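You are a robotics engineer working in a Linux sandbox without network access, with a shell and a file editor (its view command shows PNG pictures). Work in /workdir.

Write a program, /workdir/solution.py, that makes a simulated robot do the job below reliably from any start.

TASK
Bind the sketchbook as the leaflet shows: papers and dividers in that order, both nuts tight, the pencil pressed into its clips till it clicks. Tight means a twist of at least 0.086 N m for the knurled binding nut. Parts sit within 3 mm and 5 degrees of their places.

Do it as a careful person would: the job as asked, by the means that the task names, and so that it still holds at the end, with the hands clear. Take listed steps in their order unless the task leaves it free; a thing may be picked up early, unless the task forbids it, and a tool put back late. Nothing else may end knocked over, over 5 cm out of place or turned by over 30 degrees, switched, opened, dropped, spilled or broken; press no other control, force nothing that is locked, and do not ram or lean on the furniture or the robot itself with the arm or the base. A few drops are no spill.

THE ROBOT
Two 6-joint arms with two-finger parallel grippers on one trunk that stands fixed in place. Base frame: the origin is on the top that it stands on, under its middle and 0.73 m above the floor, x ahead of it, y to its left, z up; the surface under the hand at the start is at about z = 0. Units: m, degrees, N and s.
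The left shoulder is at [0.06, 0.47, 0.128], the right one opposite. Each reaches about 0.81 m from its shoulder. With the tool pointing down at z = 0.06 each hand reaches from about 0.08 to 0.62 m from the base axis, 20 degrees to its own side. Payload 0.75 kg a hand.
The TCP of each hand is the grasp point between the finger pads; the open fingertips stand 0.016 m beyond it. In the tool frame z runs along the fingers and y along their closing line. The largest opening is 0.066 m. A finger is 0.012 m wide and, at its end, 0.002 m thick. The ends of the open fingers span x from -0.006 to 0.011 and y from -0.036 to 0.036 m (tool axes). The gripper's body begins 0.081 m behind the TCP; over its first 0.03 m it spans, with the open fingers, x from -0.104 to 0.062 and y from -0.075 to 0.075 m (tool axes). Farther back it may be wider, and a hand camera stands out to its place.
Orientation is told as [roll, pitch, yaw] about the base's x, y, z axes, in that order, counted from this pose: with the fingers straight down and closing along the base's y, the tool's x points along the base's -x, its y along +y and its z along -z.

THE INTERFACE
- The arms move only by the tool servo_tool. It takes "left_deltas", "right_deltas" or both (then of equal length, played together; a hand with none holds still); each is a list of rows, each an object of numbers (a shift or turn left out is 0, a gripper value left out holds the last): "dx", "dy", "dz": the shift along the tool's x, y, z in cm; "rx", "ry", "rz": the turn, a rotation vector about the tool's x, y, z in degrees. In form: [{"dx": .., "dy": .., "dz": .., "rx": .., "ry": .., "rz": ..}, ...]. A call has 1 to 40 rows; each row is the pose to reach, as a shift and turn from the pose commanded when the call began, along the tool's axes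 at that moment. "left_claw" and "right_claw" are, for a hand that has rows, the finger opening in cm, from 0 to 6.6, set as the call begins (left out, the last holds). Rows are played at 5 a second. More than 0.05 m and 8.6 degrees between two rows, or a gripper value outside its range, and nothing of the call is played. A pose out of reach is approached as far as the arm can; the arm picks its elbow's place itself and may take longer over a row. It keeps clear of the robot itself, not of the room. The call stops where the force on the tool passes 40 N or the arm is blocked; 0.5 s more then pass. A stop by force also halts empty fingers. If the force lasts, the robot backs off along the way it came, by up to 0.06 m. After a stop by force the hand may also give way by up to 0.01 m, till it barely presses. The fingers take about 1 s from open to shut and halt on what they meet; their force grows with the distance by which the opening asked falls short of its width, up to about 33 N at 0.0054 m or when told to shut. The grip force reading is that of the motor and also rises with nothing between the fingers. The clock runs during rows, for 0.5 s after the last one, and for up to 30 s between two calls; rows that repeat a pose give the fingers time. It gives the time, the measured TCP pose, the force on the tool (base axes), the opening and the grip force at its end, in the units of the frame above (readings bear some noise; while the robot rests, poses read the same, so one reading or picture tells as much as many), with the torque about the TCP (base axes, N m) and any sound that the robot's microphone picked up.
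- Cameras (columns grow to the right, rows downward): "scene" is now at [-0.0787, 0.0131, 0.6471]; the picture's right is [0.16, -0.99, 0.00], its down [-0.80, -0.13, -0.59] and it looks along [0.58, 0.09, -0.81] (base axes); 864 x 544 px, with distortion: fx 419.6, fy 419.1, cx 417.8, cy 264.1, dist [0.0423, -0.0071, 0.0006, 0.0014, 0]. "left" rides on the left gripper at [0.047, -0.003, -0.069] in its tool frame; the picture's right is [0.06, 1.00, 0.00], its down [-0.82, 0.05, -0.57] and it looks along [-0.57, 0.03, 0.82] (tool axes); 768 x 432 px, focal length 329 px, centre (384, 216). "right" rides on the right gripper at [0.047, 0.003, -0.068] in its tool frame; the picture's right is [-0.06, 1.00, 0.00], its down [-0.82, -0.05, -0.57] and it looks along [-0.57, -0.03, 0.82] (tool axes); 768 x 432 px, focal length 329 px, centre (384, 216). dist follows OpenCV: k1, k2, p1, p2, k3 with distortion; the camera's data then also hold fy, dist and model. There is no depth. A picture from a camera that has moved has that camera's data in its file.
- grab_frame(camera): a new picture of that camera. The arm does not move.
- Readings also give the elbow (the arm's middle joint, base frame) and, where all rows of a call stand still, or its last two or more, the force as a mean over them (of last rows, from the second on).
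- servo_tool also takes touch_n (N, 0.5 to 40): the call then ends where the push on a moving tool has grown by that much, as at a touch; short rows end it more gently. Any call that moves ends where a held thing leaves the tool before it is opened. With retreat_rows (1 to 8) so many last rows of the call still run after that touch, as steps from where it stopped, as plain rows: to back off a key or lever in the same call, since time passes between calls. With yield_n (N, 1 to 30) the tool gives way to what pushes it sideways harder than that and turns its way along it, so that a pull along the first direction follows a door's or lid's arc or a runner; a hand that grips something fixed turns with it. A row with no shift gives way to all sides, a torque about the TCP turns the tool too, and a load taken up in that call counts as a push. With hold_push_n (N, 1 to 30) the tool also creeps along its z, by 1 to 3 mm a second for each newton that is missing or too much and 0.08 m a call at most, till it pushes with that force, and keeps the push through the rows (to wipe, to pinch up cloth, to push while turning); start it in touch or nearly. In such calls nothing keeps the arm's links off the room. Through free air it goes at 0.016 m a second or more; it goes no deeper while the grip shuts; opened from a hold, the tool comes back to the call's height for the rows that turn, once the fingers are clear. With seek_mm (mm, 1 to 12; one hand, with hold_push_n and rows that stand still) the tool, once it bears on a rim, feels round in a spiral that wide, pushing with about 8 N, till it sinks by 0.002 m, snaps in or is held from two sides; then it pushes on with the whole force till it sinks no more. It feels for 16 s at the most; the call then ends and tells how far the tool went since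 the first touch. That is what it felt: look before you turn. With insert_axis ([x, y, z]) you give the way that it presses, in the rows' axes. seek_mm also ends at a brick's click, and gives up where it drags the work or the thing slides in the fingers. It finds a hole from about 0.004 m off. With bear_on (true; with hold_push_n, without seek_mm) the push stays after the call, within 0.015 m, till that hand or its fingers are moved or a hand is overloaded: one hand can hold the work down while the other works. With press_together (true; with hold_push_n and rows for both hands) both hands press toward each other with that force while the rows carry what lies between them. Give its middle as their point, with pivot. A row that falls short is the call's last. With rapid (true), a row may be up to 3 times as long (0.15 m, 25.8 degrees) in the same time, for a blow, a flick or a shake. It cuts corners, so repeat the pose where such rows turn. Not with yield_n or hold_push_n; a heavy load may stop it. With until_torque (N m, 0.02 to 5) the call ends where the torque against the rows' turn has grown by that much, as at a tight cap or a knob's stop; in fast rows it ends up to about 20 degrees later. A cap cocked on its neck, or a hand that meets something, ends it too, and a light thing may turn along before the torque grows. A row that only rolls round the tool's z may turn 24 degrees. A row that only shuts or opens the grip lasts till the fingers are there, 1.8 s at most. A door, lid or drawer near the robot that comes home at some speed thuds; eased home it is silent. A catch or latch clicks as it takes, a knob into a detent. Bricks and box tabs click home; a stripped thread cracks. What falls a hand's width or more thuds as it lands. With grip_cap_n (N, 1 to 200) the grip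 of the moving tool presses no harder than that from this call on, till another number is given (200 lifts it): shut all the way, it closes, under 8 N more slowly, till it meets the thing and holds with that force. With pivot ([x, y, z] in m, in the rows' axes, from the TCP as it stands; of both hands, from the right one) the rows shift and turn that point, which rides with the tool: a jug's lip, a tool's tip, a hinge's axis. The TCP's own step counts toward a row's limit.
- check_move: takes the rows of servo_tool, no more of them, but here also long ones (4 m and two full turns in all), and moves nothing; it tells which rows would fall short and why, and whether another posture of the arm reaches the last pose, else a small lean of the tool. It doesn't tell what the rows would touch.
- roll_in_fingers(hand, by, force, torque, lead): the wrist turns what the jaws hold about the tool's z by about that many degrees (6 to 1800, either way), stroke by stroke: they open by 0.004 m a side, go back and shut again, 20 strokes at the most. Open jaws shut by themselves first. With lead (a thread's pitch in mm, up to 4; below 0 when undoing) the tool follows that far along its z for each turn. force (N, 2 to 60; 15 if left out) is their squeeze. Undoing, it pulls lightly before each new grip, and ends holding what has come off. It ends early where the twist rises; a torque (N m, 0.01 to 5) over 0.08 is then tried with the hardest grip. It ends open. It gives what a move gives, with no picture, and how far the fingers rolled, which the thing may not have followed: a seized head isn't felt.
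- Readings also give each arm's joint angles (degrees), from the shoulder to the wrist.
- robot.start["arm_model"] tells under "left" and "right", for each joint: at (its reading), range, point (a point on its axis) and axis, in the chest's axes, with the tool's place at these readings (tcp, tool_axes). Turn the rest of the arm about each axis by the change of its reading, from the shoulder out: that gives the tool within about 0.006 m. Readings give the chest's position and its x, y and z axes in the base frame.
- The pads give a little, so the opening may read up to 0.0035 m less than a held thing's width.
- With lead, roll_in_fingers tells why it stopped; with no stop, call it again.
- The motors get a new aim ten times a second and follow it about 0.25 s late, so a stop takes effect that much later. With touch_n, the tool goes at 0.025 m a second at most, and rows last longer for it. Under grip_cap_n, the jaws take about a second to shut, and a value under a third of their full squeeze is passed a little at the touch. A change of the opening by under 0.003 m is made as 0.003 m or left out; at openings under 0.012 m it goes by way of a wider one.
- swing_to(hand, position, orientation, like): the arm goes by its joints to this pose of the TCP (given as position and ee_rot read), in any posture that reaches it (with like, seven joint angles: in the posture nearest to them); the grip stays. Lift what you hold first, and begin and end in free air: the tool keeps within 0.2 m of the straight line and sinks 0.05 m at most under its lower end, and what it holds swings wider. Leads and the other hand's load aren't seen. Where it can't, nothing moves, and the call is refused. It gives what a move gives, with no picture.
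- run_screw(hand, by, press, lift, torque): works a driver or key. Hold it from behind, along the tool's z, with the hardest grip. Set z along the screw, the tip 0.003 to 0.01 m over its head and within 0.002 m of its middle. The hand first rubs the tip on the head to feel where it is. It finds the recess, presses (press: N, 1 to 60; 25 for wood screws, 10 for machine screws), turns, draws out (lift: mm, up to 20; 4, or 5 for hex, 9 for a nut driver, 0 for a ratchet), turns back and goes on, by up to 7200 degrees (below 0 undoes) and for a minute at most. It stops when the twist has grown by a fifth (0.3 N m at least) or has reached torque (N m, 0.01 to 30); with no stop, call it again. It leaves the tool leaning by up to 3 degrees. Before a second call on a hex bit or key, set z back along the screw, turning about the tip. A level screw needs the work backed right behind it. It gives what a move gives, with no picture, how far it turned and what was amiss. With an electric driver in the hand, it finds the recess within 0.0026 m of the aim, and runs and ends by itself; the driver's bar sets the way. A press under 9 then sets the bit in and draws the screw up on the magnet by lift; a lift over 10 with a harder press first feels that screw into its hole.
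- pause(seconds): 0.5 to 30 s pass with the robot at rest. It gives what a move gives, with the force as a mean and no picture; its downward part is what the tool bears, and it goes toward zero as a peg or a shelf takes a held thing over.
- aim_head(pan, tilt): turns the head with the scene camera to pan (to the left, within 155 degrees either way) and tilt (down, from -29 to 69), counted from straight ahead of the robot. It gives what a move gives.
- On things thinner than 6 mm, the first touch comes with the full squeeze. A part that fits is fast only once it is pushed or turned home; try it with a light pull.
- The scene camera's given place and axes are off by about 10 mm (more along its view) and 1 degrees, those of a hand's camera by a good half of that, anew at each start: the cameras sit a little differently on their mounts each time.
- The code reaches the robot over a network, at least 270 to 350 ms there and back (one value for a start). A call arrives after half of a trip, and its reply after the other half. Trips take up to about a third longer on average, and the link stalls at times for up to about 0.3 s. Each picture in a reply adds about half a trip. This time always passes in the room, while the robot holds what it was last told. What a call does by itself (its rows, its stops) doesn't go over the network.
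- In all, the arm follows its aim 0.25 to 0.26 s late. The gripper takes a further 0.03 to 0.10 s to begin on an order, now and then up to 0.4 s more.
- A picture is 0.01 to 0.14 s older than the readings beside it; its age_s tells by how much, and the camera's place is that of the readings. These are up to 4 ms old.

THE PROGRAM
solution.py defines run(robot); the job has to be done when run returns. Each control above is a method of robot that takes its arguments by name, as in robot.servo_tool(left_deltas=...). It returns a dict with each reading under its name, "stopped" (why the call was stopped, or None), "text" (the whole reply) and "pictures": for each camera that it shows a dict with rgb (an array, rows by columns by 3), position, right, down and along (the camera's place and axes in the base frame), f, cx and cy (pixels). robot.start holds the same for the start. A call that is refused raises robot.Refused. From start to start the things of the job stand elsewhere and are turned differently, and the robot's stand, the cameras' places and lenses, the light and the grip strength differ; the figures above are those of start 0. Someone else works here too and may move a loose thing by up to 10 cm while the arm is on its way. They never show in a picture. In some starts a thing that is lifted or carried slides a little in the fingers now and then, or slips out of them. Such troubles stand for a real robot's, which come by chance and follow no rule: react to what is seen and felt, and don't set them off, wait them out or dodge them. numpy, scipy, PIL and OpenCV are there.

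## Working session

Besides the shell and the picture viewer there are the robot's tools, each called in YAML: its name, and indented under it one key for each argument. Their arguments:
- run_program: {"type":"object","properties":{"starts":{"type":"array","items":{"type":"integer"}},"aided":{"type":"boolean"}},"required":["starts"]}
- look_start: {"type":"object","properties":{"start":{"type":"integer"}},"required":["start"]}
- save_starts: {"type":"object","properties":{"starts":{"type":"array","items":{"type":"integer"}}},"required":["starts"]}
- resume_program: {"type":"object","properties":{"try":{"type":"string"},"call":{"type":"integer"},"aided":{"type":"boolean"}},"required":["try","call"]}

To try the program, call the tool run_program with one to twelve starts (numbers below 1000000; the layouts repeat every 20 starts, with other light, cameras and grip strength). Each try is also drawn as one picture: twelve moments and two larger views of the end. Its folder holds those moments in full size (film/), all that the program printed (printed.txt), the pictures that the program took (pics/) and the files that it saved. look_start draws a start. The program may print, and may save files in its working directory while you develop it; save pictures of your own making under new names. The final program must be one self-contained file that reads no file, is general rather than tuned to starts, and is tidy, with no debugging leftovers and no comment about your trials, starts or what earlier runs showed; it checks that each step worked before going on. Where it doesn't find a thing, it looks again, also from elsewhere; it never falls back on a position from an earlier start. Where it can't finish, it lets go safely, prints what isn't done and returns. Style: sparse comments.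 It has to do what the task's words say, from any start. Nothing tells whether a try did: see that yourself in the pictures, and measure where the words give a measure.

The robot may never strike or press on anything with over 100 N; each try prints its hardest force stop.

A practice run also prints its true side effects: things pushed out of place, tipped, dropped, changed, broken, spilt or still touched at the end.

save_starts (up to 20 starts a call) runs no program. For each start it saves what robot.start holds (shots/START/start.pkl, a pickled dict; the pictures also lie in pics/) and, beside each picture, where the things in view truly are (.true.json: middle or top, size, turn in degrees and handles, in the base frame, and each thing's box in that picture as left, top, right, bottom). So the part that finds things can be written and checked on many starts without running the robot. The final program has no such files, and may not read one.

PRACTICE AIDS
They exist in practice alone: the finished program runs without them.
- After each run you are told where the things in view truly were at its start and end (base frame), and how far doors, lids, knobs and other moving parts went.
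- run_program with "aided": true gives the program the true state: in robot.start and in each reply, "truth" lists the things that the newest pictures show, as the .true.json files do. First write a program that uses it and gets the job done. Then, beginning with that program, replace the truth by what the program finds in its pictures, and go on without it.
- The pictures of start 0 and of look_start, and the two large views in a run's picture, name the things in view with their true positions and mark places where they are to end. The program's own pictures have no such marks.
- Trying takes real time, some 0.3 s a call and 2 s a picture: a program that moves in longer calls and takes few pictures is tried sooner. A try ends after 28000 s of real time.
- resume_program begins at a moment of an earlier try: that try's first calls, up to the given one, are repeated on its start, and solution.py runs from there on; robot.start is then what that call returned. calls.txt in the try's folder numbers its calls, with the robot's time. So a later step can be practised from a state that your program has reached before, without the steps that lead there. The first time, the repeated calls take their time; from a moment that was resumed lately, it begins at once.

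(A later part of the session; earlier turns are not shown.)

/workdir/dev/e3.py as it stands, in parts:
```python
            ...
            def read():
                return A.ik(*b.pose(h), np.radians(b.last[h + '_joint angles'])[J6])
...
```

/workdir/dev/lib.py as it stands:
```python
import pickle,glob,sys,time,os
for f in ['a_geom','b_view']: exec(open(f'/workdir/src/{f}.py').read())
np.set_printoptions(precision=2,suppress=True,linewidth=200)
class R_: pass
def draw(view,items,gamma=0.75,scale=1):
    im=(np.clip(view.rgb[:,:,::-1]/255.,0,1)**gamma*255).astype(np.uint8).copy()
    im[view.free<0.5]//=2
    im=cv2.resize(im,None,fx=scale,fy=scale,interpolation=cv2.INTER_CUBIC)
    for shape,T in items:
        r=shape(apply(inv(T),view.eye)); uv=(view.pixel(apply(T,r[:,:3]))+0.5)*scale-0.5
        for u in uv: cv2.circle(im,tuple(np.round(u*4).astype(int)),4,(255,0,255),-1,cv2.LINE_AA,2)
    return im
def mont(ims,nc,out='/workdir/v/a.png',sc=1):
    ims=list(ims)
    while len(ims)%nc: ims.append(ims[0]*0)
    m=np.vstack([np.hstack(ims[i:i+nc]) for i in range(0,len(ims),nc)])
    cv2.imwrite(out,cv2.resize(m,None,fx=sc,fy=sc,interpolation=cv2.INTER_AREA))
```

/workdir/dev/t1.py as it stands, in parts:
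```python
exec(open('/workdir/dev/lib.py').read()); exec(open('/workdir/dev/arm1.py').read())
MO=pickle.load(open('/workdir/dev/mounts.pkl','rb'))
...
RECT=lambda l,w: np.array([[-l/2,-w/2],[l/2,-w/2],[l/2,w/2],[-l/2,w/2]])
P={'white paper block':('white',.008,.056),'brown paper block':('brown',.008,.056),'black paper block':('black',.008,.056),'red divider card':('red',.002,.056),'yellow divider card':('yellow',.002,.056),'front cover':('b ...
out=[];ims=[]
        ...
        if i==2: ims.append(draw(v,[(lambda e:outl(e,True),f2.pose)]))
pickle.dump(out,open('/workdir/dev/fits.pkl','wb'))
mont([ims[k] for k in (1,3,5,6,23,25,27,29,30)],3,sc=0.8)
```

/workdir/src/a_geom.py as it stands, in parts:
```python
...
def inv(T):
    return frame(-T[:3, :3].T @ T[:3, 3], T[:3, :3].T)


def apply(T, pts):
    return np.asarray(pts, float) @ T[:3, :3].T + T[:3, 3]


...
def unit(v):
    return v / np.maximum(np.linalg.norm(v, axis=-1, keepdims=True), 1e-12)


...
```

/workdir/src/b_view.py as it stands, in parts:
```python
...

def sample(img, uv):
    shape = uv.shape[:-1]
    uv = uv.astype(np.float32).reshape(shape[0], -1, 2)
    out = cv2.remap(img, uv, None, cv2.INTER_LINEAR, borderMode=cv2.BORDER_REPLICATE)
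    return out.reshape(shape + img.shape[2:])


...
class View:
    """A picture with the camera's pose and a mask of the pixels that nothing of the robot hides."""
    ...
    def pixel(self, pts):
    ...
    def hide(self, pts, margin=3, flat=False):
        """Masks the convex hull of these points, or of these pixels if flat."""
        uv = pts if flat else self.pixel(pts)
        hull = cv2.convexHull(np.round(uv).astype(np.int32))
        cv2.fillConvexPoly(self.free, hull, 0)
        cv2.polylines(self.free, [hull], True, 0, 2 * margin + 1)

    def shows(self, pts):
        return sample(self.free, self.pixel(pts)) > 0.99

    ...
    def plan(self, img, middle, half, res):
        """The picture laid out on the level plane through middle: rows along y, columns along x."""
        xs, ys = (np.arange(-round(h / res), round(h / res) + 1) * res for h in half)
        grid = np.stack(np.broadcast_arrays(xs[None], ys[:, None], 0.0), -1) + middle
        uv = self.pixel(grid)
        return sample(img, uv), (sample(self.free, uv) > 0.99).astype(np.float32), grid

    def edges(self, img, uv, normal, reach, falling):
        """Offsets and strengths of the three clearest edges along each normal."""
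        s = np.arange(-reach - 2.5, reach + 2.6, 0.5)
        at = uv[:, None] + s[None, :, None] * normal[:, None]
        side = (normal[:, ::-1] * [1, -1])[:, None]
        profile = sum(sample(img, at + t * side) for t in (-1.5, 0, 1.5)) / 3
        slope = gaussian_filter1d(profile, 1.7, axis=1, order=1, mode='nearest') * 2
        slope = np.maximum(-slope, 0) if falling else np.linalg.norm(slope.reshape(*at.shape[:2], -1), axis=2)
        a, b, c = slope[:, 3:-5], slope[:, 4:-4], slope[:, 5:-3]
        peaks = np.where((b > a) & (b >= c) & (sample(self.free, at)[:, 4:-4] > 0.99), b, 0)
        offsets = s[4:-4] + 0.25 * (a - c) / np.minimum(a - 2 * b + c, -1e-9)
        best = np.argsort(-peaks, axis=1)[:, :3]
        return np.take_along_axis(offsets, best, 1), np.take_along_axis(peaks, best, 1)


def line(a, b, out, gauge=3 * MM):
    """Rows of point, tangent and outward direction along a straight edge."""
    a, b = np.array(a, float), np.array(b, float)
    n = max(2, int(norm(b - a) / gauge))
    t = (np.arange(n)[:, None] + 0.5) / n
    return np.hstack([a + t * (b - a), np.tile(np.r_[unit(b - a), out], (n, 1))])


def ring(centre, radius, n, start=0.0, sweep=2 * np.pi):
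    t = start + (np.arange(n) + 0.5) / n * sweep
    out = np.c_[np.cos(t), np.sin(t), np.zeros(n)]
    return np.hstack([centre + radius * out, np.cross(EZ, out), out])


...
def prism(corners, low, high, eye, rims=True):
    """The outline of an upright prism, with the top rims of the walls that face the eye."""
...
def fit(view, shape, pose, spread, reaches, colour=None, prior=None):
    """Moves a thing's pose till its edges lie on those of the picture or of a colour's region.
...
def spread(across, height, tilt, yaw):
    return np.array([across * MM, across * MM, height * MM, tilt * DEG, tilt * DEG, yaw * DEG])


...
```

View /workdir/v/a.png

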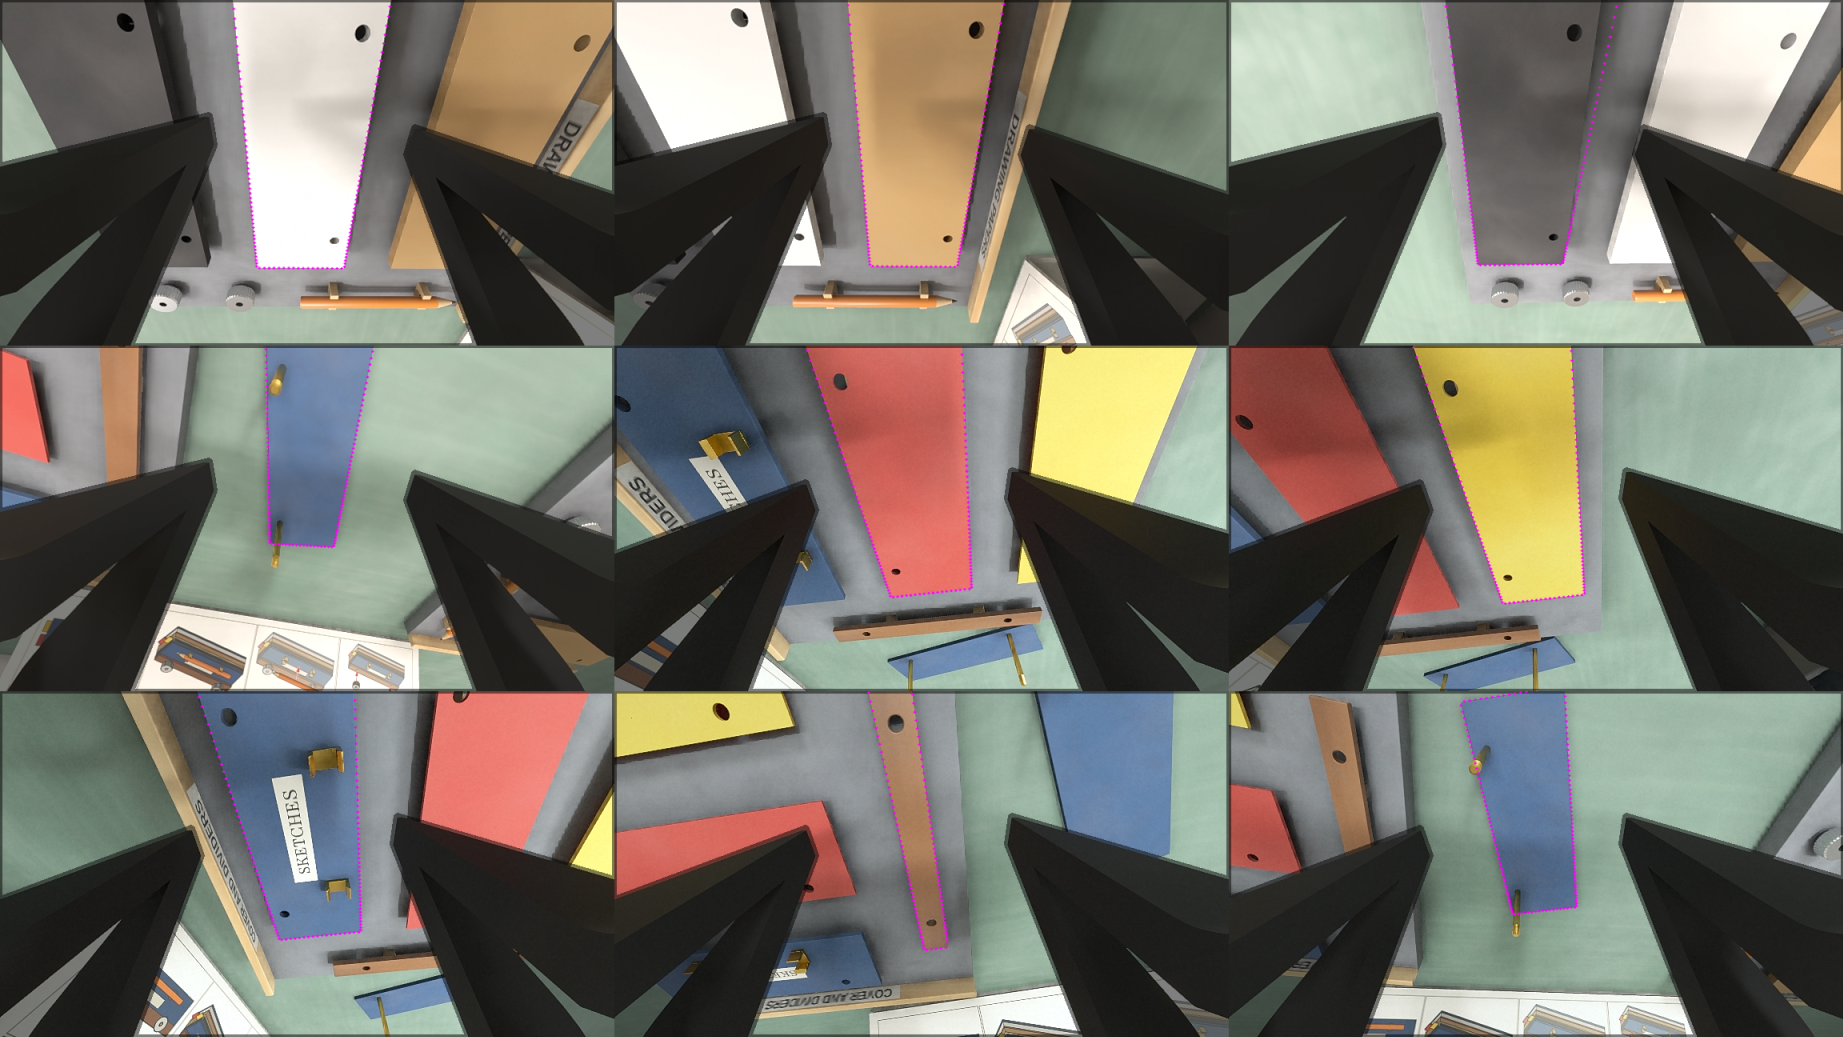

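```bash
cd /workdir; cat > dev/t2.py <<'EOF'
exec(open('/workdir/dev/lib.py').read())
from scipy.optimize import least_squares
F=pickle.load(open('/workdir/dev/fits.pkl','rb'))
H={}
for f in F:
    if f['tag'] in('back cover','black paper block') or f['share']<0.95: continue
    v=View(f['pic'],inv(f['T'])@f['cam'])
    for sx in(-1,1):
        c=np.array([sx*0.055,0 if 'strip' in f['tag'] else 0.02,0]); r=0.003
        if not v.shows(ring(c,0.006,12)[:,:3]).all(): continue
        for reach in(4,2.5,2):
            R=ring(c,r,32); uv=v.pixel(R[:,:3]); n=unit(v.pixel(R[:,:3]+1e-4*R[:,3:6])-uv)[:,::-1]*[1,-1]
            o,s=v.edges(v.rgb,uv,n,reach,False); E=uv+n*o[:,:1]; w=np.minimum(s[:,0]/8,1)
            sol=least_squares(lambda p:w*((v.pixel(ring([p[0],p[1],0],p[2],32)[:,:3])-E)*n).sum(1),[c[0],c[1],r],loss='cauchy',f_scale=0.4,x_scale=1e-3)
            c[:2]=sol.x[:2]; r=sol.x[2]
        H.setdefault((f['tag'][:6],sx),[]).append(sol.x*1e3)
for k,h in H.items(): print(k,len(h),np.median(h,0),np.std(h,0))
# rectified views
ims=[]
def rect(f,z=0):
    v=View(f['pic'],inv(f['T'])@f['cam']); im,_,g=v.plan(v.rgb,np.array([0,0,z]),(0.095,0.035),0.0002)
    im=np.clip(im[::-1,:,::-1],0,255).astype(np.uint8).copy()
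    for x in range(-90,91,10): cv2.line(im,(475+5*x,0),(475+5*x,350),(255,255,255) if x else (0,0,255),1)
    for y in range(-30,31,10): cv2.line(im,(0,175+5*y),(950,175+5*y),(255,255,255) if y else (0,0,255),1)
    return im
S=[f for f in F if f['start']==4]
fc=[f for f in S if f['tag']=='front cover']; rd=[f for f in S if f['tag'].startswith('red')]; ye=[f for f in S if f['tag'].startswith('yel')]
mont([rect(fc[1]),rect(fc[1],0.010),rect(rd[0]),rect(ye[0])],2)
EOF
python3 dev/t2.py
```

```text
('white ', -1) 7 [-54.53  19.35   2.76] [0.64 0.06 0.1 ]
('white ', 1) 8 [55.03 19.36  2.49] [0.25 0.07 0.12]
('brown ', -1) 7 [-54.64  19.4    2.76] [0.47 0.04 0.1 ]
('brown ', 1) 8 [55.03 19.4   2.54] [0.19 0.08 0.13]
('red di', -1) 8 [-54.99  19.35   2.51] [0.07 0.05 0.17]
('red di', 1) 8 [54.67 19.38  2.71] [0.21 0.07 0.15]
('yellow', -1) 8 [-54.96  19.34   2.46] [0.08 0.08 0.2 ]
('yellow', 1) 8 [54.5  19.37  2.75] [0.31 0.06 0.15]
('front ', -1) 8 [-55.04  19.32   2.7 ] [0.09 0.07 0.18]
('front ', 1) 8 [55.29 19.33  2.89] [0.14 0.08 0.13]
('walnut', -1) 6 [-54.7   -0.02   3.1 ] [0.37 0.11 0.07]
('walnut', 1) 8 [55.71  0.    2.78] [0.17 0.04 0.15]
```

View /workdir/v/a.png

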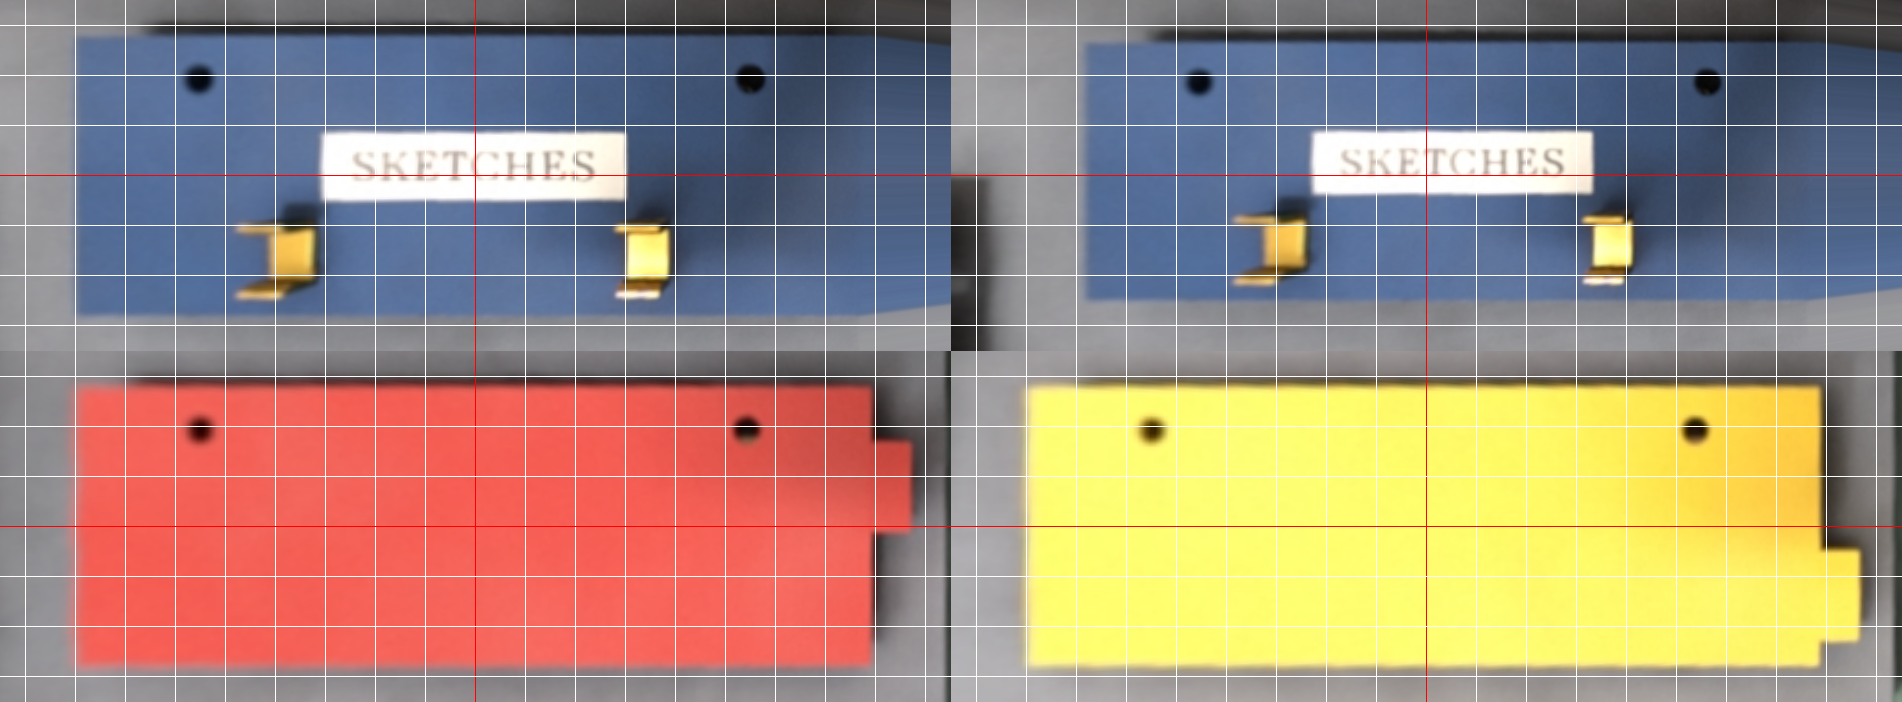

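```bash
cd /workdir; python3 - <<'EOF'
s=open('src/b_view.py').read()
s=s.replace("""        slope = gaussian_filter1d(profile, 1.7, axis=1, order=1, mode='nearest') * 2
""","""        if not falling:
            level = profile.mean(axis=(1, 2), keepdims=True) + 8
            profile = (profile / level) ** GAMMA * level / GAMMA
        slope = gaussian_filter1d(profile, 1.7, axis=1, order=1, mode='nearest') * 2
""").replace("\n\ndef sample(","GAMMA = 1.6\n\n\ndef sample(",1)
open('src/b_view.py','w').write(s)
EOF
cat > dev/t3.py <<'EOF'
exec(open('/workdir/dev/lib.py').read())
from scipy.optimize import least_squares
F=pickle.load(open('/workdir/dev/fits.pkl','rb'))
FING=np.array([[0.0086,0.0004,0.0174],[-0.0012,-0.0001,0.016],[0.0156,0.0181,-0.02],[-0.0183,0.0047,-0.03]])
def mask(v,tool,w):
    for sg in(1,-1):
        A,B,C,D=v.pixel(apply(tool,(FING+[0,w/2,0])*[1,sg,1]))
        v.hide(np.array([A,B,A+(C-A)*8,B+(D-B)*8]),flat=True)
RECT=lambda l,w: np.array([[-l/2,-w/2],[l/2,-w/2],[l/2,w/2],[-l/2,w/2]])
TH={'white':.008,'brown':.008,'red d':.002,'yello':.002,'front':.003}
V=[]
for f in F:
    if f['tag'][:5] in TH:
        v=View(f['pic'],f['cam']); mask(v,f['tool'],0.066); V.append((f,v))
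for GAMMA in(1.0,1.5,2.0,2.4):
    H={}
    for f,v in V:
        def outl(e):
            r=prism(RECT(.16,.056),-TH[f['tag'][:5]],0,e); return r[r[:,0]<0.0799] if 'divider' in f['tag'] else r
        T=fit(v,outl,f['T'],spread(10,10,4,4),(2.5,2.5)).pose
        for sx in(-1,1):
            c=np.array([sx*0.055,0.0195,0]); r=0.003
            if not v.shows(apply(T,ring(c,0.006,12)[:,:3])).all(): continue
            for reach in(3,2):
                R=ring(c,r,32); uv=v.pixel(apply(T,R[:,:3])); n=unit(v.pixel(apply(T,R[:,:3]+1e-4*R[:,3:6]))-uv)[:,::-1]*[1,-1]
                o,s=v.edges(v.rgb,uv,n,reach,False); E=uv+n*o[:,:1]; w=np.minimum(s[:,0]/8,1)
                sol=least_squares(lambda p:w*((v.pixel(apply(T,ring([p[0],p[1],0],p[2],32)[:,:3]))-E)*n).sum(1),[c[0],c[1],r],loss='cauchy',f_scale=0.4,x_scale=1e-3)
                c[:2]=sol.x[:2]; r=sol.x[2]
            near=(sx>0)==(f['side']=='right')
            H.setdefault((f['tag'][:3],near),[]).append(np.abs(sol.x)*1e3)
    print(GAMMA,' '.join(f'{k[0]}{"N" if k[1] else "F"}{np.median(h,0)}' for k,h in H.items()))
EOF
python3 dev/t3.py
```

```text
1.0 whiN[54.55 19.35  2.76] whiF[55.03 19.36  2.49] broN[54.66 19.4   2.77] broF[55.03 19.4   2.54] redF[55.   19.35  2.51] redN[54.63 19.39  2.71] yelF[54.95 19.34  2.46] yelN[54.5  19.37  2.75] froF[55.04 19.32  2.69] froN[55.29 19.33  2.88]
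1.5 whiN[54.68 19.38  2.84] whiF[55.03 19.37  2.61] broN[54.79 19.43  2.84] broF[55.03 19.42  2.66] redF[55.   19.4   2.64] redN[54.77 19.41  2.81] yelF[54.96 19.37  2.58] yelN[54.6  19.41  2.82] froF[55.03 19.35  2.83] froN[55.29 19.36  2.97]
2.0 whiN[54.8  19.42  2.9 ] whiF[55.04 19.39  2.7 ] broN[54.92 19.46  2.91] broF[55.03 19.43  2.75] redF[55.   19.44  2.76] redN[54.95 19.44  2.89] yelF[54.97 19.39  2.67] yelN[54.72 19.43  2.88] froF[55.   19.39  2.93] froN[55.32 19.4   3.04]
2.4 whiN[54.9  19.45  2.93] whiF[55.03 19.41  2.76] broN[55.02 19.48  2.95] broF[55.03 19.45  2.82] redF[55.01 19.49  2.83] redN[55.13 19.47  2.94] yelF[54.96 19.41  2.73] yelN[54.81 19.46  2.93] froF[55.   19.42  3.  ] froN[55.37 19.44  3.09]
```

```bash
cd /workdir; ls; ls src dev runs; cat src/a_geom.py; cat src/b_view.py
```

```text
dev
pics
runs
shots
solution.py
src
start0
v
dev:
a1.py
a2.py
a3.py
arm1.py
base0.py
col.py
e1.py
e2.py
e3.py
e4.py
fing.py
fits.pkl
kin0.py
last.sh
lib.py
mont.py
mounts.pkl
t1.py
t2.py
t3.py

runs:
002_start0
003_start0
004_start0
005_start1
005_start2
005_start4
005_start9

src:
a_geom.py
b_view.py
"""Binds the sketchbook: stacks the leaves on the posts, tightens both nuts, clips the pencil in."""
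import cv2
import numpy as np
from scipy.ndimage import gaussian_filter1d
from scipy.spatial.transform import Rotation

MM = 0.001
DEG = np.pi / 180
EX, EY, EZ = np.eye(3)
DOWN = np.diag([-1.0, 1.0, -1.0])


class Trouble(Exception):
    pass


def rot(vec):
    return cv2.Rodrigues(np.asarray(vec, float).reshape(3, 1))[0]


def rotvec(R):
    return Rotation.from_matrix(R).as_rotvec()


def frame(p=(0, 0, 0), R=np.eye(3)):
    T = np.eye(4)
    T[:3, :3], T[:3, 3] = R, p
    return T


def flat(p, yaw):
    return frame(p, rot(EZ * yaw))


def inv(T):
    return frame(-T[:3, :3].T @ T[:3, 3], T[:3, :3].T)


def apply(T, pts):
    return np.asarray(pts, float) @ T[:3, :3].T + T[:3, 3]


def shifted(T, d):
    return frame(T[:3, 3] + d, T[:3, :3])


def gap(A, B):
    """Shift and turn, in the parent's axes, that take frame A to frame B."""
    return np.r_[B[:3, 3] - A[:3, 3], rotvec(B[:3, :3] @ A[:3, :3].T)]


def nudged(T, d):
    return frame(T[:3, 3] + d[:3], rot(d[3:]) @ T[:3, :3])


def yaw_of(T):
    return np.arctan2(T[1, 0], T[0, 0])


def tilt_of(T):
    return np.arccos(np.clip(T[2, 2], -1, 1))


def wrap(a):
    return (a + np.pi) % (2 * np.pi) - np.pi


def unit(v):
    return v / np.maximum(np.linalg.norm(v, axis=-1, keepdims=True), 1e-12)


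def norm(v):
    return float(np.linalg.norm(v))


def hand_down(p, yaw):
    return frame(p, rot(EZ * yaw) @ DOWN)


# Colours are log(R/G), log(B/G) and log brightness, with the table top as the reference.
TABLE = np.array([-0.19, -0.11, 0.0])
HUES = {'blue': (-0.28, 0.35), 'brown': (0.26, -0.46), 'orange': (0.52, -0.60), 'red': (0.93, -0.10),
        'yellow': (0.17, -1.10), 'walnut': (0.36, -0.28), 'brass': (0.14, -0.85), 'table': (-0.19, -0.11)}
GAMMA = 1.6


def sample(img, uv):
    shape = uv.shape[:-1]
    uv = uv.astype(np.float32).reshape(shape[0], -1, 2)
    out = cv2.remap(img, uv, None, cv2.INTER_LINEAR, borderMode=cv2.BORDER_REPLICATE)
    return out.reshape(shape + img.shape[2:])


def step(x, width):
    return 0.5 + 0.5 * np.tanh(x / width)


def given_pose(pic):
    return frame(pic['position'], Rotation.from_matrix(np.c_[pic['right'], pic['down'], pic['along']]).as_matrix())


class View:
    """A picture with the camera's pose and a mask of the pixels that nothing of the robot hides."""

    def __init__(self, pic, pose):
        self.rgb = pic['rgb'].astype(np.float32)
        self.pose = pose
        self.focal = np.array([pic['f'], pic.get('fy', pic['f'])])
        self.centre = np.array([pic['cx'], pic['cy']]) - 0.5
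        self.dist = np.array(pic.get('dist', np.zeros(5)), float)
        self.free = np.zeros(self.rgb.shape[:2], np.float32)
        self.free[3:-3, 3:-3] = 1
        log = np.log(cv2.GaussianBlur(self.rgb, (0, 0), 1.0) + 6)
        tone = np.dstack([log[..., 0] - log[..., 1], log[..., 2] - log[..., 1], log.mean(2)])
        few = tone[::3, ::3].reshape(-1, 3)
        green = few[(few[:, 0] < -0.09) & (few[:, 1] < -0.02) & (few[:, 1] > -0.3) & (few[:, 2] > 3.9)]
        table = np.median(green, 0) if len(green) > 300 else TABLE + [0, 0, 4.8]
        self.tone = (tone - table + TABLE).astype(np.float32)
        self.maps = {}

    @property
    def eye(self):
        return self.pose[:3, 3]

    def pixel(self, pts):
        c = (np.asarray(pts, float) - self.eye) @ self.pose[:3, :3]
        xy = np.clip(c[..., :2] / np.maximum(c[..., 2:], 1e-3), -2.5, 2.5)
        if self.dist.any():
            k1, k2, p1, p2, k3 = self.dist
            x, y = xy[..., 0], xy[..., 1]
            r2 = x * x + y * y
            near = np.minimum(r2, 2.5)
            k = 1 + near * (k1 + near * (k2 + near * k3))
            xy = np.stack([x * k + 2 * p1 * x * y + p2 * (r2 + 2 * x * x), y * k + p1 * (r2 + 2 * y * y) + 2 * p2 * x * y], -1)
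        return xy * self.focal + self.centre

    def hide(self, pts, margin=3, flat=False):
        """Masks the convex hull of these points, or of these pixels if flat."""
        uv = pts if flat else self.pixel(pts)
        hull = cv2.convexHull(np.round(uv).astype(np.int32))
        cv2.fillConvexPoly(self.free, hull, 0)
        cv2.polylines(self.free, [hull], True, 0, 2 * margin + 1)

    def shows(self, pts):
        return sample(self.free, self.pixel(pts)) > 0.99

    def likeness(self, colour):
        if colour not in self.maps:
            a, b, light = self.tone.transpose(2, 0, 1)
            if colour in HUES:
                size = np.hypot(*HUES[colour])
                ca, cb = np.array(HUES[colour]) / size
                along, across = (a * ca + b * cb) / size, np.abs(a * cb - b * ca)
                like = step(along - 0.55, 0.12) * step(1.8 - along, 0.2) * step(0.06 + 0.11 * size - across, 0.035)
            else:
                like = step(0.11 - np.hypot(a, b - 0.01), 0.03)
                if colour == 'white':
                    like = like * step(light - 0.2, 0.1)
                elif colour == 'black':
                    like = like * step(-0.62 - light, 0.12)
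            self.maps[colour] = like.astype(np.float32)
        return self.maps[colour]

    def plan(self, img, middle, half, res):
        """The picture laid out on the level plane through middle: rows along y, columns along x."""
        xs, ys = (np.arange(-round(h / res), round(h / res) + 1) * res for h in half)
        grid = np.stack(np.broadcast_arrays(xs[None], ys[:, None], 0.0), -1) + middle
        uv = self.pixel(grid)
        return sample(img, uv), (sample(self.free, uv) > 0.99).astype(np.float32), grid

    def edges(self, img, uv, normal, reach, falling):
        """Offsets and strengths of the three clearest edges along each normal."""
        s = np.arange(-reach - 2.5, reach + 2.6, 0.5)
        at = uv[:, None] + s[None, :, None] * normal[:, None]
        side = (normal[:, ::-1] * [1, -1])[:, None]
        profile = sum(sample(img, at + t * side) for t in (-1.5, 0, 1.5)) / 3
        if not falling:
            level = profile.mean(axis=(1, 2), keepdims=True) + 8
            profile = (profile / level) ** GAMMA * level / GAMMA
        slope = gaussian_filter1d(profile, 1.7, axis=1, order=1, mode='nearest') * 2
        slope = np.maximum(-slope, 0) if falling else np.linalg.norm(slope.reshape(*at.shape[:2], -1), axis=2)
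        a, b, c = slope[:, 3:-5], slope[:, 4:-4], slope[:, 5:-3]
        peaks = np.where((b > a) & (b >= c) & (sample(self.free, at)[:, 4:-4] > 0.99), b, 0)
        offsets = s[4:-4] + 0.25 * (a - c) / np.minimum(a - 2 * b + c, -1e-9)
        best = np.argsort(-peaks, axis=1)[:, :3]
        return np.take_along_axis(offsets, best, 1), np.take_along_axis(peaks, best, 1)


def line(a, b, out, gauge=3 * MM):
    """Rows of point, tangent and outward direction along a straight edge."""
    a, b = np.array(a, float), np.array(b, float)
    n = max(2, int(norm(b - a) / gauge))
    t = (np.arange(n)[:, None] + 0.5) / n
    return np.hstack([a + t * (b - a), np.tile(np.r_[unit(b - a), out], (n, 1))])


def ring(centre, radius, n, start=0.0, sweep=2 * np.pi):
    t = start + (np.arange(n) + 0.5) / n * sweep
    out = np.c_[np.cos(t), np.sin(t), np.zeros(n)]
    return np.hstack([centre + radius * out, np.cross(EZ, out), out])


def rod(a, b, radius, eye, gauge=2 * MM):
    a, b = np.array(a, float), np.array(b, float)
    side = unit(np.cross(b - a, eye - a))
    return np.vstack([line(a + s * radius * side, b + s * radius * side, s * side, gauge) for s in (1, -1)])


def prism(corners, low, high, eye, rims=True):
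    """The outline of an upright prism, with the top rims of the walls that face the eye."""
    edges = []
    for a, b in zip(corners, np.roll(corners, -1, axis=0)):
        out = unit(np.array([b[1] - a[1], a[0] - b[0], 0]))
        facing = out[:2] @ (eye[:2] - a)
        wall = facing * (high - low) / max(norm(eye - [*(a + b) / 2, high]) ** 2, 1e-9)
        edges.append(line([*a, low if facing > 0 else high], [*b, low if facing > 0 else high], out))
        if rims and wall > 0.012:
            edges.append(line([*a, high], [*b, high], out))
    return np.vstack(edges)


class Fit:
    def __init__(self, pose, info, hits, seen):
        self.pose, self.info, self.hits, self.seen = pose, info, hits, seen
        self.share = hits / max(seen, 1)


def fit(view, shape, pose, spread, reaches, colour=None, prior=None):
    """Moves a thing's pose till its edges lie on those of the picture or of a colour's region.

    spread gives the standard deviations of the prior pose: three shifts and three turns in base axes.
    """
    prior = pose if prior is None else prior
    stiff = np.diag(1 / np.asarray(spread, float) ** 2)
    img, faint = (view.likeness(colour), 0.04) if colour else (view.rgb, 1.5)
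    info, hits, seen = np.zeros((6, 6)), 0, 0
    for reach in reaches:
        rows = shape(apply(inv(pose), view.eye))
        rows = rows[view.shows(apply(pose, rows[:, :3]))] if len(rows) else rows
        if len(rows) < 4:
            return Fit(pose, info, 0, 0)
        pts = apply(pose, rows[:, :3])
        uv = view.pixel(pts)
        normal = unit(view.pixel(pts + 1e-4 * rows[:, 3:6] @ pose[:3, :3].T) - uv)[:, ::-1] * [1, -1]
        outward = view.pixel(pts + 1e-4 * rows[:, 6:9] @ pose[:3, :3].T) - uv
        normal *= np.where((normal * outward).sum(1) < 0, -1, 1)[:, None]
        offsets, strength = view.edges(img, uv, normal, reach, colour is not None)
        clear = strength > np.maximum(faint, 0.2 * strength[:, :1])
        for scale in np.array([0.6, 0.4, 0.25, 0.2]) * reach:
            pts = apply(pose, rows[:, :3])
            now = view.pixel(pts)
            miss = offsets - ((now - uv) * normal).sum(1)[:, None]
            pick = np.argmax(np.where(clear, np.sqrt(strength) / (1 + (miss / scale) ** 2), -1), 1)[:, None]
            miss, found, power = (np.take_along_axis(x, pick, 1)[:, 0] for x in (miss, clear, strength))
            J = np.stack([((view.pixel(pts + 1e-5 * e) - now) * normal).sum(1) / 1e-5 for e in np.eye(3)], 1)
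            J = np.hstack([J, np.cross(pts - pose[:3, 3], J)])
            w = found * np.minimum(1, power / (3 * faint)) / (1 + (miss / scale) ** 2) ** 2 / max(0.7, reach / 4) ** 2
            info = J.T @ (J * w[:, None])
            pose = nudged(pose, np.linalg.solve(info + stiff, J.T @ (w * miss) + stiff @ gap(pose, prior)))
        hits, seen = int((found & (np.abs(miss) < max(0.9, reach / 4))).sum()), len(rows)
    return Fit(pose, info, hits, seen)


def spread(across, height, tilt, yaw):
    return np.array([across * MM, across * MM, height * MM, tilt * DEG, tilt * DEG, yaw * DEG])


def find_bar(view, colour, size, middle, half, yaws, res=1.5 * MM, allowed=None):
    """Best match of a coloured rectangle on a level plane: its score from 0 to 1 and its pose."""
    length, width = size
    pad = length / 2 + 10 * MM
    like, free, grid = view.plan(view.likeness(colour), middle, np.add(half, pad), res)
    n = int(pad / res)
    y, x = np.mgrid[-n:n + 1, -n:n + 1] * res
    best = (0.0, flat(middle, yaws[0]))
    for yaw in yaws:
        u, v = x * np.cos(yaw) + y * np.sin(yaw), y * np.cos(yaw) - x * np.sin(yaw)
        beyond = np.maximum(np.abs(u) - length / 2, np.abs(v) - width / 2)
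        score = 1
        for band, value in (((beyond < 0) & (beyond > -9 * MM), like), ((beyond > MM) & (beyond < 8 * MM), 1 - like)):
            band = (band / band.sum()).astype(np.float32)
            shown = cv2.matchTemplate(free, band, cv2.TM_CCORR)
            score = score * cv2.matchTemplate(value * free, band, cv2.TM_CCORR) / np.maximum(shown, 0.45)
        places = grid[n:-n, n:-n]
        if allowed:
            score = score * allowed(places)
        k = np.unravel_index(np.argmax(score), score.shape)
        if score[k] > best[0]:
            best = (float(score[k]), flat(places[k], yaw))
    return best
```

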